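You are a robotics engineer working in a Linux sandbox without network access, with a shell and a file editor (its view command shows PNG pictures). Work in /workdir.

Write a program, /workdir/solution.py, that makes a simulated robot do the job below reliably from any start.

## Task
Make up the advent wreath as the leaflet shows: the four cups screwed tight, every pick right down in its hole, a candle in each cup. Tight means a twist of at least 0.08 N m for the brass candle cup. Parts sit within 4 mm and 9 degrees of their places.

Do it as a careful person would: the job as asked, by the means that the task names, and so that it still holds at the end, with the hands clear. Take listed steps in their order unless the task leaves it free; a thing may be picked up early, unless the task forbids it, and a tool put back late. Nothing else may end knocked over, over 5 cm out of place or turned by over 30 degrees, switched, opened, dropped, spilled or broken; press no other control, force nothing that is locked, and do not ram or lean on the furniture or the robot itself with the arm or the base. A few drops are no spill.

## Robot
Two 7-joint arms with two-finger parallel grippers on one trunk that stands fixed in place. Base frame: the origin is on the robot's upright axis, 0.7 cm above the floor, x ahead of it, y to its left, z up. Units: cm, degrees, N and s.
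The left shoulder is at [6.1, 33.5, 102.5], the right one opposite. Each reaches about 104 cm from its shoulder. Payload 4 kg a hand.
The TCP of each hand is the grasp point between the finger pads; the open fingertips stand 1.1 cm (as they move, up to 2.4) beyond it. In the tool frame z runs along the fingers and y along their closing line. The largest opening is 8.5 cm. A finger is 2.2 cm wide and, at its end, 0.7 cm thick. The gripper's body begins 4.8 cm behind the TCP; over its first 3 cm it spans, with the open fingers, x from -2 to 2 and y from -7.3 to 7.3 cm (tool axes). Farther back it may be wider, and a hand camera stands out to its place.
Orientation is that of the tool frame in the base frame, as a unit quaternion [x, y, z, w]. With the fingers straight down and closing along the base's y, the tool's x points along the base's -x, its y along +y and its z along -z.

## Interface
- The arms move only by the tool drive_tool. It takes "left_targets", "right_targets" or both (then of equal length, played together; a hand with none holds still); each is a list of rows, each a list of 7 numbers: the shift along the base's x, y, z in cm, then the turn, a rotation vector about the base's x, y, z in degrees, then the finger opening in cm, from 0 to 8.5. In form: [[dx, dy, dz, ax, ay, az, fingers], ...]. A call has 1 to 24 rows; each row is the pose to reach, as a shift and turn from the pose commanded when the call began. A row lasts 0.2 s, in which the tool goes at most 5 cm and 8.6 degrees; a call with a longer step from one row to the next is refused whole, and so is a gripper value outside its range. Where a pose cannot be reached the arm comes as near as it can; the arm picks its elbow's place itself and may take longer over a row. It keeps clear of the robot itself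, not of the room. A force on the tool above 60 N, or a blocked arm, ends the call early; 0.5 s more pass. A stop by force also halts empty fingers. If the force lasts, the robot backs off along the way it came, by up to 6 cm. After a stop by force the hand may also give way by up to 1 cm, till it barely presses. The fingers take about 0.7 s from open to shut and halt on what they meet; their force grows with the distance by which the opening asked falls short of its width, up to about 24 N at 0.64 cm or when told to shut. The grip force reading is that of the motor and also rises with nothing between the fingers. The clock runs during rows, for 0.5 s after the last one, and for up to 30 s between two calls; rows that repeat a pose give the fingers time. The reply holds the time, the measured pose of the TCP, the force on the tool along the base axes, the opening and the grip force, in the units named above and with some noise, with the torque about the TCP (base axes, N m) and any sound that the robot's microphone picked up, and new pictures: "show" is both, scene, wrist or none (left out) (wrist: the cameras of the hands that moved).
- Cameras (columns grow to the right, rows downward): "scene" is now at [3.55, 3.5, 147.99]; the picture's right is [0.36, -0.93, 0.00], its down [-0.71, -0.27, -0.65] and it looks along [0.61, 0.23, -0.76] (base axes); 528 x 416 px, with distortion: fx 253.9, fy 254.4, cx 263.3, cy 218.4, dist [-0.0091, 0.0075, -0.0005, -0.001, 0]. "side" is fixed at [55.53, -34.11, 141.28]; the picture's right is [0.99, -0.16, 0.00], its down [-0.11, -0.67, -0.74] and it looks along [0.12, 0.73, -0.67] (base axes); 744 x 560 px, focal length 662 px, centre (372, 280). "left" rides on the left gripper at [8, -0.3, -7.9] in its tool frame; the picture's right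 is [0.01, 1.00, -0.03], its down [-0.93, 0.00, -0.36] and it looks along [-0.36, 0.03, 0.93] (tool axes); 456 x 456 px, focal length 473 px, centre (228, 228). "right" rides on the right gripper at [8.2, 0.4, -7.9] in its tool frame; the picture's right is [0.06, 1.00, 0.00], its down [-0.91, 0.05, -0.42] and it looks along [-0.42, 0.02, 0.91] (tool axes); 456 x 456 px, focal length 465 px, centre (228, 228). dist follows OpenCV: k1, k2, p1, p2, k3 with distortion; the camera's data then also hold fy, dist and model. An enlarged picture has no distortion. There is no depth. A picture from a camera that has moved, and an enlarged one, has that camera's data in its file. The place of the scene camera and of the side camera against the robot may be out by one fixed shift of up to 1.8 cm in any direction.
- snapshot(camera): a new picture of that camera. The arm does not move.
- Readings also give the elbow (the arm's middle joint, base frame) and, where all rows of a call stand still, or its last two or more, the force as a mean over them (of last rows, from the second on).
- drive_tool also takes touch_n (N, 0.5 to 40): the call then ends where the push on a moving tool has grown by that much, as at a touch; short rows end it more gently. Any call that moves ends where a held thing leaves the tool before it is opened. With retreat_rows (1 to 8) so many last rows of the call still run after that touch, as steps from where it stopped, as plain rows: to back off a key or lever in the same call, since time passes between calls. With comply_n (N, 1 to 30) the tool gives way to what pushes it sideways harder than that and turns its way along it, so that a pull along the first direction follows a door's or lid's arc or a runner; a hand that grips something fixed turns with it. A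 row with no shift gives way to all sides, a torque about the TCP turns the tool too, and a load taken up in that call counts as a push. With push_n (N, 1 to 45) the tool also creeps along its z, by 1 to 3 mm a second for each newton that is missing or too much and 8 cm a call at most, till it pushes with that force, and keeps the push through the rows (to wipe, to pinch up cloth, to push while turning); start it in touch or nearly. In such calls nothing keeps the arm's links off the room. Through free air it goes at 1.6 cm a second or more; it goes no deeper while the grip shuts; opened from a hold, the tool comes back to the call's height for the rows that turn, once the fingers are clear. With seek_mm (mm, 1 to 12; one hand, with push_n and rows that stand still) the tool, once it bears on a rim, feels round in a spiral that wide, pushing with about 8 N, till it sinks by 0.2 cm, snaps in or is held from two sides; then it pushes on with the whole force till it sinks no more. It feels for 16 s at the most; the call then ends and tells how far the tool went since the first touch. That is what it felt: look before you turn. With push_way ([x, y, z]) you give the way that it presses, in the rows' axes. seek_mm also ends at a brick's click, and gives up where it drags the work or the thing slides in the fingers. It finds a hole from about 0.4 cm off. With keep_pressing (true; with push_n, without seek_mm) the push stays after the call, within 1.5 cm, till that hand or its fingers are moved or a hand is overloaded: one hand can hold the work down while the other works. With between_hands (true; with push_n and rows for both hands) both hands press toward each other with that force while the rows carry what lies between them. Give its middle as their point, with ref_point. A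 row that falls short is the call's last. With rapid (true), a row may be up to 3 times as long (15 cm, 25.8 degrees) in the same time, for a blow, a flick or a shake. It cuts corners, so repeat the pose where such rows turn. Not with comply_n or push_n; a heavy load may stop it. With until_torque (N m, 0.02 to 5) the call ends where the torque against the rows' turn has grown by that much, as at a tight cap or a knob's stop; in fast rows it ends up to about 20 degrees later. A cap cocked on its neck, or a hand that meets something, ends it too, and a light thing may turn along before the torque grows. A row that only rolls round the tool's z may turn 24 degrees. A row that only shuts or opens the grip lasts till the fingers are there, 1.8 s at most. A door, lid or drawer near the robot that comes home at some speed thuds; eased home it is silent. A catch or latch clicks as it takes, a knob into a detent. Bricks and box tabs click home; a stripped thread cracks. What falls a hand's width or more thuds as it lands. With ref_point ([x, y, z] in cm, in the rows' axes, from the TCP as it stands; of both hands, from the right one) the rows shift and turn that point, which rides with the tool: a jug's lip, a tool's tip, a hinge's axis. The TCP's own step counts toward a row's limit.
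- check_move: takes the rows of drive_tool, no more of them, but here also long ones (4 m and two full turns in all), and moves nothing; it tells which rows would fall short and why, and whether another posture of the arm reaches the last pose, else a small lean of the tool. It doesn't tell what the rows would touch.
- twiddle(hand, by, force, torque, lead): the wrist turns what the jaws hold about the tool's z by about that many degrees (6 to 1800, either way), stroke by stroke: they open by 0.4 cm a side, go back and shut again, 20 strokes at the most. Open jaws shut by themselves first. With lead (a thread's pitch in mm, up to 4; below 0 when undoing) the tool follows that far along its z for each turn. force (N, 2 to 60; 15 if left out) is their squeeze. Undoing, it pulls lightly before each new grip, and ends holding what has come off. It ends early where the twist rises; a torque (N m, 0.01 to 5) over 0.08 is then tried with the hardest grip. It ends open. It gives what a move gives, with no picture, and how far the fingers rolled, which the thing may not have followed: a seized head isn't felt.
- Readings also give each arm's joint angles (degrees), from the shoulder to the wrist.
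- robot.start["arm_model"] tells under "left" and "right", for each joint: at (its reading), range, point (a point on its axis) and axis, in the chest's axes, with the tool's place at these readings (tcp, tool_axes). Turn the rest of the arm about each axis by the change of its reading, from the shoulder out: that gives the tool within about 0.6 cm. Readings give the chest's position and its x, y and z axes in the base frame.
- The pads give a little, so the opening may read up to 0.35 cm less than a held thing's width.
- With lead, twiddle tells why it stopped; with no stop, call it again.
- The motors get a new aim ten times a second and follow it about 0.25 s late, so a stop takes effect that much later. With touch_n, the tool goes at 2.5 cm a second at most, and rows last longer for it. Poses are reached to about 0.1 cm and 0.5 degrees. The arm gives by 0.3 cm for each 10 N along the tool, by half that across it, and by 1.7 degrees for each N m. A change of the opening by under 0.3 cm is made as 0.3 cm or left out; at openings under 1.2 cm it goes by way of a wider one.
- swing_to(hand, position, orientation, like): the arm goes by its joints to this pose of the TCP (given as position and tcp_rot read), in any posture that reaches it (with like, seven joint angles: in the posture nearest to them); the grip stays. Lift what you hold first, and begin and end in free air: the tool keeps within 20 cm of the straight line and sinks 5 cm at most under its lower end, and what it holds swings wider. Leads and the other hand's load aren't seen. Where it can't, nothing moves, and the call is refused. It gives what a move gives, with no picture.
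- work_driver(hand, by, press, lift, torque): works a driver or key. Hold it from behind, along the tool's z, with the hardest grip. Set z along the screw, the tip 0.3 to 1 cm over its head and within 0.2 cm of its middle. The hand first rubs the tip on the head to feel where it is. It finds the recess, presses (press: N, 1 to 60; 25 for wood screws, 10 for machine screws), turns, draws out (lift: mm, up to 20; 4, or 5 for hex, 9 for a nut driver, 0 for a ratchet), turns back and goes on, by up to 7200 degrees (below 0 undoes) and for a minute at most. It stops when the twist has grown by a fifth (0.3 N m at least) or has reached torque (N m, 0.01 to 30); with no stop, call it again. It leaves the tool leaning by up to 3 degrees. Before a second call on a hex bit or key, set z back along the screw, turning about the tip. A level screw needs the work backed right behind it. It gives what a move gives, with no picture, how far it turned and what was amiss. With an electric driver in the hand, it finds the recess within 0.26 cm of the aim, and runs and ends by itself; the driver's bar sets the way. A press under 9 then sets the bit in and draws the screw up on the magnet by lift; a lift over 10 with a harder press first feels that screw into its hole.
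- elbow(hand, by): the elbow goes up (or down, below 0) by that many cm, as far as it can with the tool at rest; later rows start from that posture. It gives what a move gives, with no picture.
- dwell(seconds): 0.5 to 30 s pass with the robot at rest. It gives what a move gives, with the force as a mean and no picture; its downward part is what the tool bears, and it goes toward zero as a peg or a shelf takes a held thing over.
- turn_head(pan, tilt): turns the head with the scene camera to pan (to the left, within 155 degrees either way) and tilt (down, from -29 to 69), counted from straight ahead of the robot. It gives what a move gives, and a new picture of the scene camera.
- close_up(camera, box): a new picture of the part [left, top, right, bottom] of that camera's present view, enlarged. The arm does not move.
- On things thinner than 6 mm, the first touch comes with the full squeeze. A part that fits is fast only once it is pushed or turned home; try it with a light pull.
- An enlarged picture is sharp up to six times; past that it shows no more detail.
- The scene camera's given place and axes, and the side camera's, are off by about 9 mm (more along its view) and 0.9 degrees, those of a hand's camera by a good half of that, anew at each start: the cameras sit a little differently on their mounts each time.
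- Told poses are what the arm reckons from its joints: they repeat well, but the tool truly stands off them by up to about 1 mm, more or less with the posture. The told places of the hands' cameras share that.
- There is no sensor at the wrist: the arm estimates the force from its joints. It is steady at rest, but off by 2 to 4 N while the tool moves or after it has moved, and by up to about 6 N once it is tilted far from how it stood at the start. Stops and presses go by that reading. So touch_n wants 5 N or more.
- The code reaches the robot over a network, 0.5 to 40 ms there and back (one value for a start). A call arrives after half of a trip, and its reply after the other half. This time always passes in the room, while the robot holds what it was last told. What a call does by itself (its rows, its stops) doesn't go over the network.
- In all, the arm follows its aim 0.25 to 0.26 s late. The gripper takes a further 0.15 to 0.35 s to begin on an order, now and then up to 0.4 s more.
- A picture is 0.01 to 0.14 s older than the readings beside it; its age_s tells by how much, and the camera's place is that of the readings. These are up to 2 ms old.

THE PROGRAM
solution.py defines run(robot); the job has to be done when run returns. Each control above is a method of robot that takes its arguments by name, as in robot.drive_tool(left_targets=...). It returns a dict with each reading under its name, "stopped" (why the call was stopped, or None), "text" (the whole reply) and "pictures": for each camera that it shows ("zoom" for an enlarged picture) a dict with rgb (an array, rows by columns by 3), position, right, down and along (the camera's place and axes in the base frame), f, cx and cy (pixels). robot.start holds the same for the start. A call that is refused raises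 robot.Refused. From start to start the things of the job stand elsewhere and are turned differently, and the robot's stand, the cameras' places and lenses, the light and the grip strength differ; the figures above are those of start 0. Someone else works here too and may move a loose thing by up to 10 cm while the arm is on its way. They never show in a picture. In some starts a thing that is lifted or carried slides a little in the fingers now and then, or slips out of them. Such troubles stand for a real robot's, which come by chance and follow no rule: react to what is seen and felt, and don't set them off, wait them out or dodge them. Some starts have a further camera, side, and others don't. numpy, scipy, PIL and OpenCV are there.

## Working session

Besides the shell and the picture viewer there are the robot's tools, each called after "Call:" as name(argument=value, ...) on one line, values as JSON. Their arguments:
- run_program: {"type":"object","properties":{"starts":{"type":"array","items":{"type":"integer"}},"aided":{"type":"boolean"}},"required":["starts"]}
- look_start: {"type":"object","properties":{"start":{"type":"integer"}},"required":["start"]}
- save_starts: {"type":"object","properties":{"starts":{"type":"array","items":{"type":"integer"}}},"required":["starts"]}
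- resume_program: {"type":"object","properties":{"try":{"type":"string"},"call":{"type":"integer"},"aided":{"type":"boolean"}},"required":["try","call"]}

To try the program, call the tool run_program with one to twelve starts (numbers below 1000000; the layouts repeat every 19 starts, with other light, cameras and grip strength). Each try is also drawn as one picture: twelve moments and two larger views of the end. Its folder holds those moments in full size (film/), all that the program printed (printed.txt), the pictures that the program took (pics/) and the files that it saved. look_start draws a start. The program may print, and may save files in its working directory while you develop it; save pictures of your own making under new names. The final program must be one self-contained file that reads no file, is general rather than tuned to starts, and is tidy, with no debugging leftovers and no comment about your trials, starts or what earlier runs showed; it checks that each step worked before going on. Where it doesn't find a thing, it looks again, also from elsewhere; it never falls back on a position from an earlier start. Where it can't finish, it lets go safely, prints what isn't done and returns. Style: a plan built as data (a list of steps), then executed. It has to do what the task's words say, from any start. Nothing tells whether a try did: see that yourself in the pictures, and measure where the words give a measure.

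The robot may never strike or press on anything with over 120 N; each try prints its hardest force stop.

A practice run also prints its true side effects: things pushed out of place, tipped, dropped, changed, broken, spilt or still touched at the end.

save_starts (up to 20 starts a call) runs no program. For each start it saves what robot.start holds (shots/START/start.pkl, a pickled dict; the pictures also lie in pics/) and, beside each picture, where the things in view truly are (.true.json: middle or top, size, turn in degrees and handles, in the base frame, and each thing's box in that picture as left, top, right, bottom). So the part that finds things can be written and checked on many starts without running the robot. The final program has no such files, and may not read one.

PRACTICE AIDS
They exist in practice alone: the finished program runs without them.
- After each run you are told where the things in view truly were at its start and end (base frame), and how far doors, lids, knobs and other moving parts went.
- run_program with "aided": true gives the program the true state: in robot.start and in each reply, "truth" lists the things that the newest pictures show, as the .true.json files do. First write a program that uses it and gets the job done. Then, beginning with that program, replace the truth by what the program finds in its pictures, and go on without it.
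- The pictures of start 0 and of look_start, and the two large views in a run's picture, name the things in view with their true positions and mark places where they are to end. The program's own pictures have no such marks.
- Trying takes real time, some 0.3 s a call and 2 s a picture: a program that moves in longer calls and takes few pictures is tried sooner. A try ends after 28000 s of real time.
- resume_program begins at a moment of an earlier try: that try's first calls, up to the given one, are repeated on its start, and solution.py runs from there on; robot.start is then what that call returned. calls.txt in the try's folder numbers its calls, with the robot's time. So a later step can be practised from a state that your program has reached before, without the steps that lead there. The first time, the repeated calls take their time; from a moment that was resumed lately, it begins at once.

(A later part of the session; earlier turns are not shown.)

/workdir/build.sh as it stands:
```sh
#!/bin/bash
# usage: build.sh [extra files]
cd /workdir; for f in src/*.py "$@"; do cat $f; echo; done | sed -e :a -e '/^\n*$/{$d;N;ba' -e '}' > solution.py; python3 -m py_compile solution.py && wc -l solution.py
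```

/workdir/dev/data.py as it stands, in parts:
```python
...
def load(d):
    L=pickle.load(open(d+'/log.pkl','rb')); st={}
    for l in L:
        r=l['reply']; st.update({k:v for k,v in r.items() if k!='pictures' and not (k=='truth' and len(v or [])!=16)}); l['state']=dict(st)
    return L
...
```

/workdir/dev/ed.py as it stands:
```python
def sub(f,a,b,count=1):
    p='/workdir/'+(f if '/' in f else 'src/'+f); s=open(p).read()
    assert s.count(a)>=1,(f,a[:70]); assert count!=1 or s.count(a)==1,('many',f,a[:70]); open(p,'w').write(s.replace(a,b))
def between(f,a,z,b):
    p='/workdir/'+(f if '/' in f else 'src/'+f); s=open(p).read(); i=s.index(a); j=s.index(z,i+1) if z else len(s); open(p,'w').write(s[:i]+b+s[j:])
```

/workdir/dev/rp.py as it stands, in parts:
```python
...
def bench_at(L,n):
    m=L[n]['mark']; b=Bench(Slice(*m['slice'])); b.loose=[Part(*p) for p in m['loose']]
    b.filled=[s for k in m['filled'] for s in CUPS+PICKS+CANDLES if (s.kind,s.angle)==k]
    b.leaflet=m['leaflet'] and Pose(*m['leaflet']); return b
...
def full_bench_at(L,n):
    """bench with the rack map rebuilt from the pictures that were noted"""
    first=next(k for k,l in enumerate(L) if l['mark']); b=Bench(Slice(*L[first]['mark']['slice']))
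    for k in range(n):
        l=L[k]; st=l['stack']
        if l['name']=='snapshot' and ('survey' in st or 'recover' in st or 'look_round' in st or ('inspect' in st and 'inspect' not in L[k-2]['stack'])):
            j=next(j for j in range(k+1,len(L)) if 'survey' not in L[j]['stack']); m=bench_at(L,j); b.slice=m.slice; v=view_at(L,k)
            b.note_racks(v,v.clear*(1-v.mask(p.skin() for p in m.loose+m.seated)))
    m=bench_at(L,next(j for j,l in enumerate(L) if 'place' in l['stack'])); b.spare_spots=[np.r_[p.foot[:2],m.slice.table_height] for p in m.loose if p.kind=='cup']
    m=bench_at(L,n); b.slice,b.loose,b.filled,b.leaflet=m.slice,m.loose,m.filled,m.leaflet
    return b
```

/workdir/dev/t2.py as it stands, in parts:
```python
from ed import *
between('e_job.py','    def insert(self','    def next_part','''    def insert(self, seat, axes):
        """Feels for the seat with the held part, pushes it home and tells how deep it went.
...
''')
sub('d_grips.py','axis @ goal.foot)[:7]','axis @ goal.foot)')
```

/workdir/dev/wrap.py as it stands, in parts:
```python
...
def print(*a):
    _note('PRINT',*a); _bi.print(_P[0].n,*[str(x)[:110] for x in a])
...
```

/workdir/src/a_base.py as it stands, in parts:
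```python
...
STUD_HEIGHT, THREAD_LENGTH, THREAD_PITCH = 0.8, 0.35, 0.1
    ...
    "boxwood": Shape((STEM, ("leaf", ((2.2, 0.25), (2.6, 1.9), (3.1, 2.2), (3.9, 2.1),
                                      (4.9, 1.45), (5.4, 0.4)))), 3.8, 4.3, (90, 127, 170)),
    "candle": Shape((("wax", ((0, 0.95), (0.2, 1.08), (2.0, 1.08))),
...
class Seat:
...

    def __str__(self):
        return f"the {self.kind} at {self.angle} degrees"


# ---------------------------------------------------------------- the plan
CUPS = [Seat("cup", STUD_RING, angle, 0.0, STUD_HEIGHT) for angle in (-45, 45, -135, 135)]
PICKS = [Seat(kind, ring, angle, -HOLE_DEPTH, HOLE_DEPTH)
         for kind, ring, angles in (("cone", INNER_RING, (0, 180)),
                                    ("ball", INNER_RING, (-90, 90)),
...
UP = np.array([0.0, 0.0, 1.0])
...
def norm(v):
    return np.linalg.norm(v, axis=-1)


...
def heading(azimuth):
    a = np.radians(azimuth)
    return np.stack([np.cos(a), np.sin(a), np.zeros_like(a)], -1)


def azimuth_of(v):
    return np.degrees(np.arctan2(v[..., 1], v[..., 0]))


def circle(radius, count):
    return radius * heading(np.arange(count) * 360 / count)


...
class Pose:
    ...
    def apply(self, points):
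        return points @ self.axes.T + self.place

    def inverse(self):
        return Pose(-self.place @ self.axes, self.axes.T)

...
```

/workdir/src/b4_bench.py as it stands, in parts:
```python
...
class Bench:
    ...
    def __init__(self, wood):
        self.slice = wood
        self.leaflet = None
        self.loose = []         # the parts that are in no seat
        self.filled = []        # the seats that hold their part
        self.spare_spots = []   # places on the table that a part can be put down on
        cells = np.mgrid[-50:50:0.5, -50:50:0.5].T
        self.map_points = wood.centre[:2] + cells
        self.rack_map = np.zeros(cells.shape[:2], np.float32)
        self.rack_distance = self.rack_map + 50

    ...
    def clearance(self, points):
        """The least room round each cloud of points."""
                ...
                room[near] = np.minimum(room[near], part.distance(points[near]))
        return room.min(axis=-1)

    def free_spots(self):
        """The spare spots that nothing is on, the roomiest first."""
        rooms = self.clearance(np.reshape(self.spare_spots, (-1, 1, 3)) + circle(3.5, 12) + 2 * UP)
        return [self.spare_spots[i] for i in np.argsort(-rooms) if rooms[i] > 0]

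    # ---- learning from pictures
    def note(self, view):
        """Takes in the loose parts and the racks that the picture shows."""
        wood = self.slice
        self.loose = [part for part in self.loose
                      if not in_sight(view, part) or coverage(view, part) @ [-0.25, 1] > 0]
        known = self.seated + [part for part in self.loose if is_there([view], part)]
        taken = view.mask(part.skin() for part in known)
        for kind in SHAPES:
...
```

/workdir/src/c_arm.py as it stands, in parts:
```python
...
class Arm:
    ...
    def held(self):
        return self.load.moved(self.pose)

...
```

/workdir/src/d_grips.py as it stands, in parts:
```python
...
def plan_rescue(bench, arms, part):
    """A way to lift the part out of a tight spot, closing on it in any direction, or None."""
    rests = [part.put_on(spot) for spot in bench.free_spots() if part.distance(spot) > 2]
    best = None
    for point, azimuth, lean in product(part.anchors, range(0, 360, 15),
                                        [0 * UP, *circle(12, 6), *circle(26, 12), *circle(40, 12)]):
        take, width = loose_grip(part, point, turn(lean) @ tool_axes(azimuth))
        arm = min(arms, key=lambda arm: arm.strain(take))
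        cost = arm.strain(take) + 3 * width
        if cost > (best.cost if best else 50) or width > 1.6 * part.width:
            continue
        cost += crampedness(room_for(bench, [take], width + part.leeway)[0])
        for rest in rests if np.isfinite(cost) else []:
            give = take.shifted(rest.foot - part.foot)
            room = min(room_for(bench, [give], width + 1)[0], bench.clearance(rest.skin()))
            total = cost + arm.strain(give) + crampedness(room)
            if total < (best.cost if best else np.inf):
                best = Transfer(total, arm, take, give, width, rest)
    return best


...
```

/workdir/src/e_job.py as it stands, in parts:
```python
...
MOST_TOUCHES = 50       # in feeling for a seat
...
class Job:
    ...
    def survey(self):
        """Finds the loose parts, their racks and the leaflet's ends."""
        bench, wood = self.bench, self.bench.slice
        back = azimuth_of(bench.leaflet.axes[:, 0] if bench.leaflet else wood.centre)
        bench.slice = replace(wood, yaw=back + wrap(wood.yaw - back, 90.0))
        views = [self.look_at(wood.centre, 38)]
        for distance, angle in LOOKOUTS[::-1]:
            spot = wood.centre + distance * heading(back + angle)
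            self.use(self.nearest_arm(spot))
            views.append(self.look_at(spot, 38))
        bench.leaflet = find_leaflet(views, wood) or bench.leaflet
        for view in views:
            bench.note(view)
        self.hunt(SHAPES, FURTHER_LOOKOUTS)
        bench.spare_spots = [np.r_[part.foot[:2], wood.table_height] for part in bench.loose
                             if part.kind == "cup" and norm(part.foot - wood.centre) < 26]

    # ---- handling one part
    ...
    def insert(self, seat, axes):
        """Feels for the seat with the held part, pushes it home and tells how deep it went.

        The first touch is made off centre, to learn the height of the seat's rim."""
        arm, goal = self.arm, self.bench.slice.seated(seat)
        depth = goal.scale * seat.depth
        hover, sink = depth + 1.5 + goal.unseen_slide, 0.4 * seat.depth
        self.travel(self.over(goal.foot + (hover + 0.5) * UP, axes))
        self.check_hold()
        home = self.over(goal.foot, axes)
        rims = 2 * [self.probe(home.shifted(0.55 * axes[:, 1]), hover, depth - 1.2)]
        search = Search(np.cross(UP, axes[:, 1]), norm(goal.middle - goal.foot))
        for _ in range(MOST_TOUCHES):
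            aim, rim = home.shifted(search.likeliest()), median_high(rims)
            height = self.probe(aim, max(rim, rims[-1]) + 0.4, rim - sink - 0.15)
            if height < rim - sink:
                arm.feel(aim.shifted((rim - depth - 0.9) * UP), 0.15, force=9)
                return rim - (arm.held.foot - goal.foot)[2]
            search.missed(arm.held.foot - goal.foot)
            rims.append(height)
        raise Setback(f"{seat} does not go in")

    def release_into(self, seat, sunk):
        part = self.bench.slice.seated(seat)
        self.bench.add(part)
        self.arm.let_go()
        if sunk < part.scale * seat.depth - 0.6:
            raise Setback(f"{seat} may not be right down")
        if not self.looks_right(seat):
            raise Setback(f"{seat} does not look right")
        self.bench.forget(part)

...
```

```bash
cd /workdir/dev && cat > /tmp/p1.py <<'EOF'
from ed import *
sub('a_base.py','''    def __str__(self):
        return f"the {self.kind} at {self.angle} degrees"
''','''    def __str__(self):
        return f"the {self.kind} at {self.angle} degrees"

    @property
    def push(self):
        """How far a plain push takes the part; a cup's thread stops it early."""
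        return self.depth - THREAD_LENGTH * (self.kind == "cup")
''')
sub('a_base.py','3.8, 4.3, (90, 127, 170))','3.8, 4.3, (55, 90, 127, 170))')
sub('e_job.py','''        """Feels for the seat with the held part, pushes it home and tells how deep it went.

        The first touch is made off centre, to learn the height of the seat's rim."""''','''        """Feels for the seat with the held part and pushes it in; tells whether it is surely home.

        The first touch is made off centre, to learn the height of the seat's rim."""''')
sub('e_job.py','for _ in range(MOST_TOUCHES):','for touches in range(MOST_TOUCHES):')
sub('e_job.py','''                return rim - (arm.held.foot - goal.foot)[2]
''','''                sunk = rim - (arm.held.foot - goal.foot)[2]
                return touches < 12 and abs(sunk - goal.scale * seat.push) < 0.13
''')
sub('e_job.py','def release_into(self, seat, sunk):','def release_into(self, seat, surely_home):')
sub('e_job.py','if sunk < part.scale * seat.depth - 0.6:','if not surely_home:')
sub('e_job.py','''        bench.spare_spots = [np.r_[part.foot[:2], wood.table_height] for part in bench.loose
                             if part.kind == "cup" and norm(part.foot - wood.centre) < 26]
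''','')
sub('b4_bench.py','''        self.spare_spots = []   # places on the table that a part can be put down on
''','')
between('b4_bench.py','    def free_spots(self):','    # ---- learning from pictures','''    def free_spots(self):
        """The places on the table before the slice that a part can be put down on."""
        wood = self.slice
        back = azimuth_of(self.leaflet.axes[:, 0]) if self.leaflet else wood.yaw
        spots = (np.r_[wood.centre[:2], wood.table_height]
                 + (wood.radius + 4.5) * heading(back + np.array([140, -140, 160, -160, 180])))
        return list(spots[self.clearance(spots[:, None] + circle(3.5, 12) + 2 * UP) > 0])

''')
sub('d_grips.py','''    """A way to lift the part out of a tight spot, closing on it in any direction, or None."""
''','''    """A way to lift a fallen part out of a tight spot, closing on it in any direction, or None."""
    if part.upright:
        return None
''')
sub('dev/rp.py','''    m=bench_at(L,next(j for j,l in enumerate(L) if 'place' in l['stack'])); b.spare_spots=[np.r_[p.foot[:2],m.slice.table_height] for p in m.loose if p.kind=='cup']
''','')
EOF
PYTHONPATH=. python3 /tmp/p1.py && cd .. && ./build.sh && python3 dev/lint.py; cd dev; cat > /tmp/t.py <<'EOF'
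from rp import *
for d in sorted(glob.glob('/workdir/runs/01[4-9]_*')+glob.glob('/workdir/runs/020_*')):
    try: L=load(d)
    except Exception as e: continue
    ns=[n for n,l in enumerate(L) if 'sight_seat' in l['stack'] and l['name']=='snapshot']
    if len(ns)<6: continue
    b=full_bench_at(L,ns[0]); F=b.leaflet.inverse()
    o=[]
    for n in (ns[0],ns[2],ns[5]):
        m=bench_at(L,n); b.slice,b.loose,b.filled=m.slice,m.loose,m.filled
        o.append(' '.join('(%.0f %.0f)'%tuple(F.apply(s)[:2]) for s in b.free_spots()))
    print(d[-11:],'slice',F.apply(b.slice.centre)[:2].round(0),' | '.join(o))
EOF
PYTHONPATH=. timeout 550 python3 /tmp/t.py
```

```text
1802 solution.py
undefined set()
unused ['run']
long []Traceback (most recent call last):
  File "/tmp/t.py", line 1, in <module>
    from rp import *
  File "/workdir/dev/rp.py", line 3, in <module>
    from data import *
  File "/workdir/dev/data.py", line 1, in <module>
    import pickle,glob,cv2,numpy as np,sys,functools
ModuleNotFoundError: No module named 'cv2'
```

```bash
cd /workdir/dev; echo $PYTHONPATH; cp /tmp/t.py t_spots.py; timeout 550 python3 t_spots.py
```

```text
014_start11 slice [-13.   0.] (-25 10) (-25 -10) (-28 -5) (-29 -0) | (-25 10) (-25 -10) (-28 5) (-29 -0) | (-26 10) (-26 -10) (-28 6) (-28 -5) (-29 0)
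014_start13 slice [-15.  -2.] (-27 8) (-27 -12) (-29 -7) (-30 -2) | (-27 8) (-27 -11) (-29 3) (-29 -7) (-30 -2) | (-27 8) (-27 -11) (-29 3) (-29 -7) (-30 -2)
014_start17 slice [-15.  -2.] (-27 8) (-27 -12) (-30 3) (-31 -2) | (-27 8) (-27 -12) (-30 3) (-31 -2) | (-27 8) (-27 -12) (-30 3) (-30 -7) (-31 -2)
/014_start2 slice [-16.  -0.] (-29 10) (-29 -10) (-31 6) (-31 -6) | (-28 10) (-28 -10) (-31 6) (-31 -5) (-32 0) | (-29 10) (-29 -10) (-31 5) (-31 -6) (-32 -0)
/014_start4 slice [-14.   2.] (-26 12) (-26 -8) (-28 7) (-29 2) | (-26 12) (-26 -7) (-28 7) (-28 -3) (-29 2) | (-26 12) (-26 -7) (-29 7) (-29 -3) (-29 2)
/014_start5 slice [-16.   2.] (-28 12) (-28 -8) (-31 2) | (-28 12) (-28 -8) (-30 7) (-30 -3) (-31 2) | (-28 12) (-28 -8) (-30 7) (-30 -3) (-31 2)
/014_start6 slice [-16.  -2.] (-28 8) (-28 -12) | (-27 8) (-27 -12) (-30 3) (-31 -2) | (-27 8) (-27 -12) (-30 3) (-30 -7) (-31 -2)
/014_start7 slice [-15.   5.] (-27 11) (-27 -7) (-29 -3) (-30 2) | (-27 14) (-27 -5) (-29 10) | (-27 14) (-27 -5) (-29 10) (-29 -0) (-30 5)
/014_start8 slice [-14.  -2.] (-26 8) | (-26 8) (-29 3) (-30 -2) | (-26 8) (-26 -12) (-29 4) (-29 -7) (-30 -2)
/014_start9 slice [-15.   0.] (-27 -10) | (-27 -10) (-30 6) (-30 -5) (-31 0) | (-27 -10) (-30 6) (-30 -5) (-31 0)
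017_start53 slice [-14.  -2.] (-26 8) (-29 3) | (-26 8) (-29 4) (-30 -2) | (-26 8) (-26 -12) (-29 3) (-29 -7) (-30 -2)
/017_start7 slice [-16.   2.] (-27 11) (-27 -7) (-29 7) (-30 2) | (-27 12) (-27 -7) (-30 7) (-30 -3) (-30 2) | (-27 12) (-27 -7) (-30 7) (-30 -3) (-30 2)
018_start52 slice [-16.   0.] (-28 10) (-28 -10) (-30 5) (-30 -5) | (-30 5) (-30 -5) (-31 0) | (-28 -10) (-30 5) (-30 -5) (-31 0)
018_start54 slice [-15.  -2.] (-29 3) (-29 -7) (-30 -2) | (-26 8) (-26 -11) (-29 3) (-29 -7) (-30 -2) | (-26 8) (-26 -11) (-29 3) (-29 -7) (-30 -2)
019_start67 slice [-13.   1.] (-28 5) (-28 -5) | (-25 11) (-25 -8) (-27 -4) (-28 1) | (-25 11) (-25 -8) (-27 7) (-27 -4) (-28 1)
019_start69 slice [-14.   2.] (-26 -9) (-29 -4) | (-26 12) (-26 -9) (-29 8) (-29 -4) (-30 2) | (-26 12) (-26 -9) (-29 8) (-29 -4) (-30 2)
019_start71 slice [-16.  -0.] (-30 5) (-30 -5) (-31 -0) | (-28 -10) (-30 5) (-30 -5) (-31 -0) | (-28 -10) (-30 5) (-30 -5) (-31 -0)
020_start73 slice [-15.  -2.] (-29 3) (-30 -2) | (-26 8) (-29 3) (-30 -2) | (-26 8) (-26 -12) (-29 3) (-29 -7) (-30 -2)
020_start75 slice [-14.  -4.] (-25 6) (-25 -14) | (-25 6) (-25 -14) (-28 1) (-28 -9) (-29 -4) | (-25 6) (-25 -13) (-28 1) (-28 -9) (-29 -4)
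020_start76 slice [-16.   2.] (-27 -7) (-30 2) | (-27 -7) (-30 -3) (-31 2) | (-27 -7) (-30 -3) (-31 2)
020_start90 slice [-16.   0.] (-30 5) (-31 -0) | (-28 -10) (-30 5) (-30 -5) (-31 0) | (-28 -10) (-30 5) (-30 -5) (-31 0)
```

```bash
cd /workdir && ./build.sh dev/wrap.py && df -h /workdir | tail -1 && nproc
```

```text
1868 solution.py
/dev/vda        252G  5.8G   76G   8% /
2
```

Call:
run_program(starts=[95,96,98,88,91,94,78,80,83,86,89,92], aided=true)

```text
start 95: the program ran to its end; ended at 1305 s after 667 calls; force stops 0; side effects: none; picture: runs/021_start95/film.png
truly, at the start (base frame, cm): large birch slice middle [66.1, 21.5, 75.9], turned -65.0 degrees; tall red candle middle [46.3, 43.0, 78.9], turned -130.0 degrees; tall red candle middle [52.4, 45.2, 78.9], turned 21.0 degrees; tall red candle middle [58.5, 47.5, 78.9], turned -51.0 degrees; tall red candle middle [64.6, 49.8, 78.9], turned -179.0 degrees; silver ball pick middle [54.2, 34.5, 76.4], turned -155.0 degrees; boxwood pick middle [56.9, 1.9, 76.4], turned -156.0 degrees; frosted cone pick middle [60.0, 37.4, 76.6], turned -109.0 degrees; boxwood pick middle [64.0, 2.9, 76.4], turned 159.0 degrees; silver ball pick middle [65.9, 40.2, 76.4], turned 174.0 degrees; boxwood pick middle [71.2, 3.9, 76.4], turned 157.0 degrees; frosted cone pick middle [71.7, 43.1, 76.6], turned -80.0 degrees; boxwood pick middle [78.4, 4.9, 76.4], turned 170.0 degrees; brass candle cup middle [45.8, 33.1, 74.7], turned -163.0 degrees; brass candle cup middle [49.6, 26.5, 74.7], turned 176.0 degrees; brass candle cup middle [52.5, 17.3, 74.7], turned -94.0 degrees
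truly, at the end (base frame, cm): large birch slice middle [66.1, 21.5, 75.9], turned -64.0 degrees; tall red candle middle [72.7, 19.2, 84.1], turned -156.0 degrees; tall red candle middle [68.4, 28.2, 84.1], turned 2.0 degrees; tall red candle middle [63.8, 14.9, 84.1], turned -87.0 degrees; tall red candle middle [59.4, 23.9, 84.1], turned 160.0 degrees; silver ball pick middle [67.3, 18.9, 78.6], turned 142.0 degrees; boxwood pick middle [73.1, 24.9, 78.6], turned -120.0 degrees; frosted cone pick middle [68.7, 22.7, 78.9], turned -150.0 degrees; boxwood pick middle [62.7, 28.6, 78.6], turned 123.0 degrees; silver ball pick middle [64.8, 24.1, 78.6], turned 101.0 degrees; boxwood pick middle [69.5, 14.5, 78.6], turned 156.0 degrees; frosted cone pick middle [63.5, 20.3, 78.9], turned -125.0 degrees; boxwood pick middle [59.1, 18.1, 78.6], turned 170.0 degrees; brass candle cup middle [59.4, 23.9, 79.4], turned -35.0 degrees; brass candle cup middle [63.7, 14.9, 79.4], turned -58.0 degrees; brass candle cup middle [68.4, 28.2, 79.4], turned 54.0 degrees
117 place: the cup has been moved
425 place: the ball at 90 degrees may not be right down
449 place: the boxwood has slid in the fingers
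667 The wreath is made up.
real 1058 cpu 90

start 96: the program ran to its end; ended at 1510 s after 774 calls; force stops 0; side effects: none; picture: runs/021_start96/film.png
truly, at the start (base frame, cm): large birch slice middle [69.7, 11.6, 76.3], turned -86.0 degrees; tall red candle middle [54.2, 38.9, 79.5], turned -104.0 degrees; tall red candle middle [61.2, 38.3, 79.5], turned 57.0 degrees; tall red candle middle [68.2, 37.6, 79.5], turned 166.0 degrees; tall red candle middle [75.2, 37.0, 79.5], turned -149.0 degrees; silver ball pick middle [59.9, 29.4, 76.7], turned -64.0 degrees; boxwood pick middle [56.3, -13.8, 76.7], turned -93.0 degrees; frosted cone pick middle [66.7, 27.6, 77.0], turned 49.0 degrees; boxwood pick middle [64.1, -13.1, 76.7], turned -132.0 degrees; silver ball pick middle [73.5, 25.9, 76.7], turned -75.0 degrees; boxwood pick middle [71.9, -12.4, 76.7], turned 36.0 degrees; frosted cone pick middle [80.3, 24.1, 77.0], turned -95.0 degrees; boxwood pick middle [79.7, -11.7, 76.7], turned -174.0 degrees; brass candle cup middle [53.7, 24.1, 75.0], turned -82.0 degrees; brass candle cup middle [53.4, 15.2, 75.0], turned -81.0 degrees; brass candle cup middle [56.5, 5.0, 75.0], turned -100.0 degrees
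truly, at the end (base frame, cm): large birch slice middle [69.8, 11.6, 76.3], turned -85.0 degrees; tall red candle middle [75.7, 6.6, 85.1], turned -130.0 degrees; tall red candle middle [74.8, 17.4, 85.1], turned 40.0 degrees; tall red candle middle [64.9, 5.8, 85.1], turned 139.0 degrees; tall red candle middle [64.0, 16.5, 85.1], turned -166.0 degrees; silver ball pick middle [70.1, 8.5, 79.2], turned -145.0 degrees; boxwood pick middle [78.2, 12.2, 79.2], turned -83.0 degrees; frosted cone pick middle [73.0, 11.8, 79.5], turned 45.0 degrees; boxwood pick middle [69.2, 20.0, 79.2], turned -150.0 degrees; silver ball pick middle [69.6, 14.7, 79.2], turned -110.0 degrees; boxwood pick middle [70.5, 3.2, 79.2], turned 28.0 degrees; frosted cone pick middle [66.7, 11.3, 79.5], turned -113.0 degrees; boxwood pick middle [61.4, 10.9, 79.2], turned 178.0 degrees; brass candle cup middle [64.0, 16.5, 80.0], turned 103.0 degrees; brass candle cup middle [74.8, 17.4, 80.0], turned 115.0 degrees; brass candle cup middle [64.9, 5.7, 80.0], turned 79.0 degrees
774 The wreath is made up.
real 1203 cpu 79

start 98: the program ran to its end; ended at 1255 s after 638 calls; force stops 0; side effects: none; picture: runs/021_start98/film.png
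truly, at the start (base frame, cm): large birch slice middle [66.4, 12.4, 76.4], turned -97.0 degrees; tall red candle middle [52.6, 37.4, 79.8], turned -5.0 degrees; tall red candle middle [59.6, 40.1, 79.8], turned 131.0 degrees; tall red candle middle [66.5, 42.8, 79.8], turned 44.0 degrees; tall red candle middle [73.5, 45.5, 79.8], turned 168.0 degrees; silver ball pick middle [54.1, 26.2, 76.8], turned 105.0 degrees; boxwood pick middle [56.6, -10.3, 76.8], turned -41.0 degrees; frosted cone pick middle [60.8, 29.4, 77.1], turned -45.0 degrees; boxwood pick middle [64.9, -10.8, 76.8], turned 92.0 degrees; silver ball pick middle [67.5, 32.6, 76.8], turned -113.0 degrees; boxwood pick middle [73.2, -11.4, 76.8], turned 143.0 degrees; frosted cone pick middle [74.3, 35.8, 77.1], turned -33.0 degrees; boxwood pick middle [81.5, -11.9, 76.8], turned 60.0 degrees; brass candle cup middle [46.8, 26.3, 75.0], turned 178.0 degrees; brass candle cup middle [49.8, 15.7, 75.0], turned -56.0 degrees; brass candle cup middle [53.1, 3.6, 75.0], turned -85.0 degrees
truly, at the end (base frame, cm): large birch slice middle [66.3, 12.4, 76.4], turned -97.0 degrees; tall red candle middle [71.2, 6.0, 85.7], turned -31.0 degrees; tall red candle middle [72.7, 17.4, 85.7], turned 105.0 degrees; tall red candle middle [59.9, 7.4, 85.7], turned 8.0 degrees; tall red candle middle [61.3, 18.9, 85.7], turned 141.0 degrees; silver ball pick middle [65.8, 9.1, 79.4], turned 106.0 degrees; boxwood pick middle [75.2, 11.3, 79.4], turned -6.0 degrees; frosted cone pick middle [69.5, 12.0, 79.7], turned -53.0 degrees; boxwood pick middle [67.4, 21.3, 79.4], turned 165.0 degrees; silver ball pick middle [66.7, 15.7, 79.4], turned -123.0 degrees; boxwood pick middle [65.2, 3.6, 79.4], turned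 179.0 degrees; frosted cone pick middle [63.0, 12.9, 79.7], turned -68.0 degrees; boxwood pick middle [57.4, 13.6, 79.4], turned 59.0 degrees; brass candle cup middle [59.9, 7.5, 80.3], turned -21.0 degrees; brass candle cup middle [71.2, 6.0, 80.3], turned 121.0 degrees; brass candle cup middle [72.7, 17.4, 80.3], turned 91.0 degrees
139 place: the cup at 45 degrees may not be right down
638 The wreath is made up.
real 1009 cpu 76

start 88: the program ran to its end; ended at 1643 s after 816 calls; force stops 0; side effects: none; picture: runs/021_start88/film.png
truly, at the start (base frame, cm): large birch slice middle [70.1, -0.8, 76.6], turned -83.0 degrees; tall red candle middle [58.9, 24.5, 80.1], turned -90.0 degrees; tall red candle middle [66.5, 24.9, 80.1], turned -103.0 degrees; tall red candle middle [74.0, 25.2, 80.1], turned -165.0 degrees; tall red candle middle [81.6, 25.6, 80.1], turned 153.0 degrees; silver ball pick middle [54.4, 17.3, 77.1], turned -53.0 degrees; boxwood pick middle [55.8, -22.9, 77.1], turned -116.0 degrees; frosted cone pick middle [62.0, 17.0, 77.4], turned 153.0 degrees; boxwood pick middle [63.8, -20.1, 77.1], turned -91.0 degrees; silver ball pick middle [69.5, 16.8, 77.1], turned 133.0 degrees; boxwood pick middle [71.7, -17.4, 77.1], turned -50.0 degrees; frosted cone pick middle [77.1, 16.6, 77.4], turned 83.0 degrees; boxwood pick middle [79.7, -14.6, 77.1], turned 131.0 degrees; brass candle cup middle [53.1, 6.2, 75.2], turned 46.0 degrees; brass candle cup middle [51.6, -1.9, 75.2], turned 61.0 degrees; brass candle cup middle [54.8, -7.3, 75.2], turned -87.0 degrees
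truly, at the end (base frame, cm): large birch slice middle [70.0, -0.6, 76.6], turned -84.0 degrees; tall red candle middle [76.4, -5.8, 86.1], turned -117.0 degrees; tall red candle middle [75.2, 5.7, 86.1], turned -111.0 degrees; tall red candle middle [64.9, -7.0, 86.1], turned 168.0 degrees; tall red candle middle [63.7, 4.6, 86.1], turned 125.0 degrees; silver ball pick middle [70.4, -3.9, 79.7], turned -89.0 degrees; boxwood pick middle [79.0, 0.3, 79.7], turned -100.0 degrees; frosted cone pick middle [73.4, -0.3, 80.0], turned 143.0 degrees; boxwood pick middle [69.1, 8.4, 79.7], turned -55.0 degrees; silver ball pick middle [69.7, 2.7, 79.7], turned 151.0 degrees; boxwood pick middle [71.0, -9.7, 79.7], turned -50.0 degrees; frosted cone pick middle [66.7, -1.0, 80.0], turned 81.0 degrees; boxwood pick middle [61.0, -1.5, 79.7], turned 158.0 degrees; brass candle cup middle [75.2, 5.8, 80.6], turned -66.0 degrees; brass candle cup middle [76.4, -5.8, 80.6], turned -67.0 degrees; brass candle cup middle [63.7, 4.5, 80.6], turned 154.0 degrees
220 place: the cup at 45 degrees may not be right down
816 The wreath is made up.
real 1300 cpu 83

start 91: the program ran to its end; ended at 1528 s after 780 calls; force stops 0; side effects: none; picture: runs/021_start91/film.png
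truly, at the start (base frame, cm): large birch slice middle [70.0, -8.1, 77.5], turned -103.0 degrees; tall red candle middle [60.3, 19.5, 80.8], turned -153.0 degrees; tall red candle middle [67.4, 21.4, 80.8], turned -178.0 degrees; tall red candle middle [74.5, 23.3, 80.8], turned -109.0 degrees; tall red candle middle [81.6, 25.3, 80.8], turned -26.0 degrees; silver ball pick middle [57.4, 11.0, 77.9], turned 96.0 degrees; boxwood pick middle [51.9, -22.5, 77.9], turned 32.0 degrees; frosted cone pick middle [64.7, 11.0, 78.2], turned 112.0 degrees; boxwood pick middle [60.0, -24.0, 77.9], turned 138.0 degrees; silver ball pick middle [72.1, 10.9, 77.9], turned -170.0 degrees; boxwood pick middle [68.0, -25.5, 77.9], turned 78.0 degrees; frosted cone pick middle [79.4, 10.8, 78.2], turned -150.0 degrees; boxwood pick middle [76.1, -27.0, 77.9], turned -169.0 degrees; brass candle cup middle [54.2, 5.7, 76.1], turned -105.0 degrees; brass candle cup middle [51.8, -0.8, 76.1], turned -107.0 degrees; brass candle cup middle [51.6, -6.7, 76.1], turned -101.0 degrees
truly, at the end (base frame, cm): large birch slice middle [69.8, -8.1, 77.5], turned -102.0 degrees; tall red candle middle [74.1, -14.7, 86.7], turned -172.0 degrees; tall red candle middle [76.5, -3.7, 86.7], turned 164.0 degrees; tall red candle middle [63.2, -12.4, 86.7], turned -136.0 degrees; tall red candle middle [65.5, -1.4, 86.7], turned -54.0 degrees; silver ball pick middle [69.1, -11.3, 80.5], turned 43.0 degrees; boxwood pick middle [78.4, -10.0, 80.5], turned 33.0 degrees; frosted cone pick middle [73.0, -8.8, 80.8], turned 92.0 degrees; boxwood pick middle [71.7, 0.5, 80.5], turned 165.0 degrees; silver ball pick middle [70.5, -4.9, 80.5], turned -161.0 degrees; boxwood pick middle [68.0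, -16.7, 80.5], turned 124.0 degrees; frosted cone pick middle [66.6, -7.4, 80.8], turned -167.0 degrees; boxwood pick middle [61.2, -6.2, 80.5], turned -161.0 degrees; brass candle cup middle [63.1, -12.4, 81.4], turned 117.0 degrees; brass candle cup middle [74.2, -14.8, 81.4], turned 122.0 degrees; brass candle cup middle [76.5, -3.8, 81.4], turned 138.0 degrees
780 The wreath is made up.
real 1230 cpu 77

start 94: the program ran to its end; ended at 1343 s after 673 calls; force stops 0; side effects: none; picture: runs/021_start94/film.png
truly, at the start (base frame, cm): large birch slice middle [72.4, 18.4, 76.1], turned -81.0 degrees; tall red candle middle [50.2, 44.3, 79.1], turned -179.0 degrees; tall red candle middle [56.7, 46.2, 79.1], turned 9.0 degrees; tall red candle middle [63.1, 48.1, 79.1], turned 93.0 degrees; tall red candle middle [69.5, 49.9, 79.1], turned -127.0 degrees; silver ball pick middle [58.7, 34.9, 76.5], turned 128.0 degrees; boxwood pick middle [60.1, -0.1, 76.5], turned 27.0 degrees; frosted cone pick middle [65.2, 36.4, 76.8], turned 42.0 degrees; boxwood pick middle [67.5, 0.8, 76.5], turned -170.0 degrees; silver ball pick middle [71.8, 37.9, 76.5], turned -147.0 degrees; boxwood pick middle [74.9, 1.7, 76.5], turned -158.0 degrees; frosted cone pick middle [78.3, 39.4, 76.8], turned -153.0 degrees; boxwood pick middle [82.3, 2.5, 76.5], turned -88.0 degrees; brass candle cup middle [51.0, 30.0, 74.8], turned -101.0 degrees; brass candle cup middle [55.1, 19.8, 74.8], turned -50.0 degrees; brass candle cup middle [57.7, 12.7, 74.8], turned -93.0 degrees
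truly, at the end (base frame, cm): large birch slice middle [72.3, 18.5, 76.1], turned -81.0 degrees; tall red candle middle [78.1, 14.2, 84.5], turned 154.0 degrees; tall red candle middle [76.6, 24.4, 84.5], turned -17.0 degrees; tall red candle middle [68.0, 12.7, 84.5], turned 57.0 degrees; tall red candle middle [66.5, 22.8, 84.5], turned -154.0 degrees; silver ball pick middle [72.8, 15.6, 78.8], turned 48.0 degrees; boxwood pick middle [80.3, 19.7, 78.8], turned 34.0 degrees; frosted cone pick middle [75.2, 18.9, 79.1], turned 33.0 degrees; boxwood pick middle [71.1, 26.5, 78.8], turned 135.0 degrees; silver ball pick middle [71.8, 21.4, 78.8], turned -138.0 degrees; boxwood pick middle [73.6, 10.6, 78.8], turned -167.0 degrees; frosted cone pick middle [69.4, 18.1, 79.1], turned 175.0 degrees; boxwood pick middle [64.4, 17.2, 78.8], turned -72.0 degrees; brass candle cup middle [66.4, 22.8, 79.6], turned 43.0 degrees; brass candle cup middle [76.6, 24.4, 79.6], turned 111.0 degrees; brass candle cup middle [68.0, 12.6, 79.6], turned 65.0 degrees
360 place: the cone is no longer where it was
673 The wreath is made up.
real 1112 cpu 87

start 78: the program ran to its end; ended at 1469 s after 757 calls; force stops 0; side effects: none; picture: runs/021_start78/film.png
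truly, at the start (base frame, cm): large birch slice middle [62.7, -3.1, 76.1], turned -24.0 degrees; tall red candle middle [37.2, 6.4, 79.5], turned 149.0 degrees; tall red candle middle [40.0, 13.2, 79.5], turned -18.0 degrees; tall red candle middle [42.9, 20.0, 79.5], turned -162.0 degrees; tall red candle middle [45.8, 26.8, 79.5], turned 136.0 degrees; silver ball pick middle [41.8, 0.5, 76.6], turned 150.0 degrees; boxwood pick middle [72.6, -26.7, 76.6], turned -17.0 degrees; frosted cone pick middle [46.0, 6.5, 76.9], turned -5.0 degrees; boxwood pick middle [77.1, -19.8, 76.6], turned 50.0 degrees; silver ball pick middle [53.6, 12.4, 76.0], turned 24.0 degrees; boxwood pick middle [81.5, -12.8, 76.6], turned -103.0 degrees; frosted cone pick middle [54.4, 18.7, 76.9], turned -178.0 degrees; boxwood pick middle [85.9, -5.9, 76.6], turned -87.0 degrees; brass candle cup middle [45.5, -8.1, 74.8], turned -2.0 degrees; brass candle cup middle [50.1, -12.6, 74.8], turned 74.0 degrees; brass candle cup middle [57.2, -18.2, 74.8], turned -90.0 degrees
truly, at the end (base frame, cm): large birch slice middle [62.6, -3.2, 76.1], turned -25.0 degrees; tall red candle middle [70.1, -0.4, 85.4], turned 121.0 degrees; tall red candle middle [59.8, 4.3, 85.4], turned -9.0 degrees; tall red candle middle [65.3, -10.8, 85.4], turned 180.0 degrees; tall red candle middle [55.1, -6.0, 85.4], turned 100.0 degrees; silver ball pick middle [65.6, -4.6, 79.1], turned 169.0 degrees; boxwood pick middle [66.3, 4.8, 79.1], turned 10.0 degrees; frosted cone pick middle [63.9, -0.2, 79.5], turned -10.0 degrees; boxwood pick middle [54.6, 0.5, 79.1], turned 40.0 degrees; silver ball pick middle [59.6, -1.8, 79.1], turned 24.0 degrees; boxwood pick middle [70.7, -7.0, 79.1], turned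 -103.0 degrees; frosted cone pick middle [61.2, -6.2, 79.5], turned 167.0 degrees; boxwood pick middle [58.9, -11.3, 79.1], turned -60.0 degrees; brass candle cup middle [70.1, -0.5, 80.1], turned -173.0 degrees; brass candle cup middle [59.8, 4.3, 80.1], turned -85.0 degrees; brass candle cup middle [65.4, -10.8, 80.1], turned 96.0 degrees
757 The wreath is made up.
real 1207 cpu 78

start 80: the program ran to its end; ended at 1392 s after 705 calls; force stops 0; side effects: none; picture: runs/021_start80/film.png
truly, at the start (base frame, cm): large birch slice middle [69.9, 7.2, 76.3], turned -67.0 degrees; tall red candle middle [64.2, 33.5, 79.3], turned 32.0 degrees; tall red candle middle [70.8, 34.2, 79.3], turned -148.0 degrees; tall red candle middle [77.4, 34.9, 79.3], turned 94.0 degrees; tall red candle middle [84.0, 35.6, 79.3], turned -7.0 degrees; silver ball pick middle [58.5, 20.6, 76.7], turned 66.0 degrees; boxwood pick middle [57.6, -16.9, 76.7], turned 25.0 degrees; frosted cone pick middle [64.8, 22.5, 77.0], turned 81.0 degrees; boxwood pick middle [64.7, -15.0, 76.7], turned 5.0 degrees; silver ball pick middle [71.2, 24.4, 76.7], turned -77.0 degrees; boxwood pick middle [71.8, -13.0, 76.7], turned 153.0 degrees; frosted cone pick middle [77.5, 26.3, 77.0], turned -136.0 degrees; boxwood pick middle [78.9, -11.1, 76.7], turned 119.0 degrees; brass candle cup middle [52.0, 16.2, 75.0], turned -94.0 degrees; brass candle cup middle [53.7, 5.2, 75.0], turned -104.0 degrees; brass candle cup middle [54.8, -3.6, 75.0], turned 4.0 degrees
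truly, at the end (base frame, cm): large birch slice middle [70.1, 7.8, 76.3], turned -80.0 degrees; tall red candle middle [76.1, 3.7, 84.6], turned 6.0 degrees; tall red candle middle [74.3, 13.7, 84.6], turned -165.0 degrees; tall red candle middle [66.0, 1.9, 84.6], turned 67.0 degrees; tall red candle middle [64.3, 11.8, 84.6], turned -24.0 degrees; silver ball pick middle [70.7, 4.9, 79.0], turned 3.0 degrees; boxwood pick middle [78.0, 9.2, 79.0], turned 44.0 degrees; frosted cone pick middle [73.0, 8.3, 79.3], turned 81.0 degrees; boxwood pick middle [68.8, 15.6, 79.0], turned -41.0 degrees; silver ball pick middle [69.6, 10.6, 79.0], turned -59.0 degrees; boxwood pick middle [71.5, -0.1, 79.0], turned 153.0 degrees; frosted cone pick middle [67.3, 7.2, 79.3], turned -172.0 degrees; boxwood pick middle [62.3, 6.4, 79.0], turned 110.0 degrees; brass candle cup middle [74.2, 13.7, 79.8], turned 26.0 degrees; brass candle cup middle [76.0, 3.6, 79.8], turned 8.0 degrees; brass candle cup middle [66.0, 1.9, 79.8], turned 124.0 degrees
705 The wreath is made up.
real 1136 cpu 83

start 83: the program ran to its end; ended at 1488 s after 746 calls; force stops 0; side effects: none; picture: runs/021_start83/film.png
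truly, at the start (base frame, cm): large birch slice middle [72.3, 2.3, 75.8], turned 24.0 degrees; tall red candle middle [56.1, 29.8, 78.8], turned -123.0 degrees; tall red candle middle [62.5, 29.0, 78.8], turned -73.0 degrees; tall red candle middle [68.9, 28.1, 78.8], turned -19.0 degrees; tall red candle middle [75.3, 27.3, 78.8], turned 169.0 degrees; silver ball pick middle [55.7, 20.9, 76.2], turned 74.0 degrees; boxwood pick middle [59.4, -21.7, 76.2], turned -46.0 degrees; frosted cone pick middle [62.1, 19.8, 76.5], turned -167.0 degrees; boxwood pick middle [66.7, -21.6, 76.2], turned 174.0 degrees; silver ball pick middle [68.5, 18.7, 76.2], turned 168.0 degrees; boxwood pick middle [73.9, -21.5, 76.2], turned 151.0 degrees; frosted cone pick middle [74.9, 17.6, 76.5], turned -14.0 degrees; boxwood pick middle [81.1, -21.3, 76.2], turned 72.0 degrees; brass candle cup middle [55.3, 9.4, 74.6], turned -87.0 degrees; brass candle cup middle [57.8, 1.2, 74.6], turned -114.0 degrees; brass candle cup middle [55.8, -3.8, 74.6], turned -82.0 degrees
truly, at the end (base frame, cm): large birch slice middle [72.5, 3.2, 75.8], turned 11.0 degrees; tall red candle middle [78.3, -0.7, 84.0], turned -134.0 degrees; tall red candle middle [76.4, 9.0, 84.0], turned -83.0 degrees; tall red candle middle [68.5, -2.6, 84.0], turned -46.0 degrees; tall red candle middle [66.6, 7.2, 84.0], turned 155.0 degrees; silver ball pick middle [73.0, 0.4, 78.5], turned 11.0 degrees; boxwood pick middle [80.1, 4.6, 78.5], turned -36.0 degrees; frosted cone pick middle [75.3, 3.8, 78.7], turned 148.0 degrees; boxwood pick middle [71.0, 10.8, 78.5], turned -141.0 degrees; silver ball pick middle [71.9, 6.0, 78.5], turned -165.0 degrees; boxwood pick middle [73.9, -4.5, 78.5], turned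 -145.0 degrees; frosted cone pick middle [69.7, 2.7, 78.7], turned -41.0 degrees; boxwood pick middle [64.8, 1.7, 78.5], turned 72.0 degrees; brass candle cup middle [76.4, 9.0, 79.3], turned 86.0 degrees; brass candle cup middle [68.5, -2.6, 79.3], turned 43.0 degrees; brass candle cup middle [78.3, -0.8, 79.3], turned 70.0 degrees
275 place: the cup has been moved
746 The wreath is made up.
real 1218 cpu 86

start 86: the program ran to its end; ended at 1464 s after 734 calls; force stops 0; side effects: none; picture: runs/021_start86/film.png
truly, at the start (base frame, cm): large birch slice middle [68.9, 15.4, 76.9], turned -71.0 degrees; tall red candle middle [55.5, 37.6, 79.9], turned 17.0 degrees; tall red candle middle [62.0, 39.0, 79.9], turned -87.0 degrees; tall red candle middle [68.5, 40.4, 79.9], turned -155.0 degrees; tall red candle middle [75.1, 41.8, 79.9], turned 154.0 degrees; silver ball pick middle [51.5, 29.2, 77.3], turned -144.0 degrees; boxwood pick middle [58.6, -11.0, 77.3], turned 6.0 degrees; frosted cone pick middle [58.1, 30.4, 77.6], turned -180.0 degrees; boxwood pick middle [65.7, -8.8, 77.3], turned -174.0 degrees; silver ball pick middle [64.7, 31.6, 77.3], turned 126.0 degrees; boxwood pick middle [72.8, -6.5, 77.3], turned 107.0 degrees; frosted cone pick middle [71.2, 32.8, 77.6], turned 123.0 degrees; boxwood pick middle [79.9, -4.2, 77.3], turned -105.0 degrees; brass candle cup middle [51.0, 21.8, 75.6], turned -76.0 degrees; brass candle cup middle [50.5, 13.0, 75.6], turned -82.0 degrees; brass candle cup middle [51.5, 7.3, 75.6], turned -73.0 degrees
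truly, at the end (base frame, cm): large birch slice middle [68.9, 15.6, 76.9], turned -73.0 degrees; tall red candle middle [75.2, 12.2, 85.3], turned -10.0 degrees; tall red candle middle [72.3, 22.0, 85.3], turned -105.0 degrees; tall red candle middle [65.4, 9.2, 85.3], turned 178.0 degrees; tall red candle middle [62.5, 19.1, 85.3], turned 129.0 degrees; silver ball pick middle [69.7, 12.8, 79.6], turned 143.0 degrees; boxwood pick middle [76.5, 17.9, 79.6], turned 24.0 degrees; frosted cone pick middle [71.7, 16.5, 79.9], turned -167.0 degrees; boxwood pick middle [66.6, 23.3, 79.6], turned 149.0 degrees; silver ball pick middle [68.0, 18.4, 79.6], turned 54.0 degrees; boxwood pick middle [71.2, 7.9, 79.6], turned 108.0 degrees; frosted cone pick middle [66.0, 14.7, 79.9], turned 87.0 degrees; boxwood pick middle [61.2, 13.3, 79.6], turned -114.0 degrees; brass candle cup middle [65.4, 9.2, 80.4], turned 129.0 degrees; brass candle cup middle [72.3, 22.0, 80.4], turned 140.0 degrees; brass candle cup middle [75.2, 12.2, 80.4], turned 148.0 degrees
734 The wreath is made up.
real 1189 cpu 80

start 89: the program ran to its end; ended at 1346 s after 684 calls; force stops 0; side effects: none; picture: runs/021_start89/film.png
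truly, at the start (base frame, cm): large birch slice middle [67.1, -11.0, 77.0], turned -98.0 degrees; tall red candle middle [59.6, 19.2, 80.0], turned -137.0 degrees; tall red candle middle [66.2, 18.6, 80.0], turned -133.0 degrees; tall red candle middle [72.7, 18.0, 80.0], turned -82.0 degrees; tall red candle middle [79.3, 17.3, 80.0], turned -177.0 degrees; silver ball pick middle [60.3, 8.8, 77.4], turned 24.0 degrees; boxwood pick middle [50.6, -29.8, 77.4], turned -90.0 degrees; frosted cone pick middle [66.8, 8.1, 77.7], turned -5.0 degrees; boxwood pick middle [57.9, -30.8, 77.4], turned -161.0 degrees; silver ball pick middle [73.4, 7.3, 77.4], turned -123.0 degrees; boxwood pick middle [65.2, -31.7, 77.4], turned -52.0 degrees; frosted cone pick middle [79.9, 6.6, 77.7], turned -114.0 degrees; boxwood pick middle [72.4, -32.7, 77.4], turned 130.0 degrees; brass candle cup middle [53.5, 7.2, 75.7], turned -146.0 degrees; brass candle cup middle [53.1, -0.2, 75.7], turned -109.0 degrees; brass candle cup middle [53.2, -8.0, 75.7], turned 65.0 degrees
truly, at the end (base frame, cm): large birch slice middle [67.1, -11.2, 77.0], turned -97.0 degrees; tall red candle middle [71.5, -16.9, 85.2], turned -169.0 degrees; tall red candle middle [72.8, -6.8, 85.2], turned -147.0 degrees; tall red candle middle [61.5, -15.6, 85.2], turned -110.0 degrees; tall red candle middle [62.8, -5.6, 85.2], turned 165.0 degrees; silver ball pick middle [66.8, -14.1, 79.6], turned -22.0 degrees; boxwood pick middle [75.0, -12.3, 79.6], turned -62.0 degrees; frosted cone pick middle [70.0, -11.6, 79.9], turned -41.0 degrees; boxwood pick middle [68.2, -3.4, 79.6], turned -115.0 degrees; silver ball pick middle [67.5, -8.4, 79.6], turned -70.0 degrees; boxwood pick middle [66.1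, -19.0, 79.6], turned 29.0 degrees; frosted cone pick middle [64.3, -10.9, 79.9], turned -143.0 degrees; boxwood pick middle [59.3, -10.2, 79.6], turned 121.0 degrees; brass candle cup middle [61.5, -15.6, 80.5], turned -90.0 degrees; brass candle cup middle [72.8, -6.9, 80.5], turned -55.0 degrees; brass candle cup middle [62.8, -5.6, 80.5], turned 137.0 degrees
542 place: the boxwood at -90 degrees may not be right down
684 The wreath is made up.
real 1122 cpu 93

start 92: the program ran to its end; ended at 1378 s after 709 calls; force stops 0; side effects: none; picture: runs/021_start92/film.png
truly, at the start (base frame, cm): large birch slice middle [66.6, 19.4, 76.3], turned -77.0 degrees; tall red candle middle [50.2, 42.9, 79.3], turned 2.0 degrees; tall red candle middle [56.4, 45.4, 79.3], turned -62.0 degrees; tall red candle middle [62.5, 47.9, 79.3], turned -63.0 degrees; tall red candle middle [68.7, 50.4, 79.3], turned -115.0 degrees; silver ball pick middle [53.5, 36.2, 76.7], turned -177.0 degrees; boxwood pick middle [57.4, -5.4, 76.7], turned -160.0 degrees; frosted cone pick middle [60.0, 37.2, 77.0], turned -49.0 degrees; boxwood pick middle [63.6, -1.4, 76.7], turned -107.0 degrees; silver ball pick middle [66.6, 38.3, 76.7], turned 28.0 degrees; boxwood pick middle [69.9, 2.5, 76.7], turned -65.0 degrees; frosted cone pick middle [73.2, 39.3, 77.0], turned 130.0 degrees; boxwood pick middle [76.2, 6.4, 76.7], turned -26.0 degrees; brass candle cup middle [49.9, 28.5, 75.0], turned -71.0 degrees; brass candle cup middle [52.3, 16.2, 75.0], turned -84.0 degrees; brass candle cup middle [53.1, 10.6, 75.0], turned -83.0 degrees
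truly, at the end (base frame, cm): large birch slice middle [66.6, 19.4, 76.3], turned -77.0 degrees; tall red candle middle [72.7, 15.5, 84.7], turned -25.0 degrees; tall red candle middle [70.4, 25.5, 84.7], turned -80.0 degrees; tall red candle middle [62.8, 13.2, 84.7], turned -98.0 degrees; tall red candle middle [60.5, 23.2, 84.7], turned -143.0 degrees; silver ball pick middle [67.3, 16.5, 79.0], turned 92.0 degrees; boxwood pick middle [74.4, 21.2, 79.0], turned -105.0 degrees; frosted cone pick middle [69.4, 20.0, 79.3], turned -59.0 degrees; boxwood pick middle [64.8, 27.2, 79.0], turned -151.0 degrees; silver ball pick middle [65.9, 22.2, 79.0], turned -54.0 degrees; boxwood pick middle [68.4, 11.6, 79.0], turned -82.0 degrees; frosted cone pick middle [63.7, 18.7, 79.3], turned 102.0 degrees; boxwood pick middle [58.8, 17.5, 79.0], turned 11.0 degrees; brass candle cup middle [60.4, 23.2, 79.8], turned -34.0 degrees; brass candle cup middle [70.4, 25.5, 79.8], turned -20.0 degrees; brass candle cup middle [72.7, 15.6, 79.8], turned -19.0 degrees
464 place: the ball at -90 degrees may not be right down
709 The wreath is made up.
real 1130 cpu 90
```

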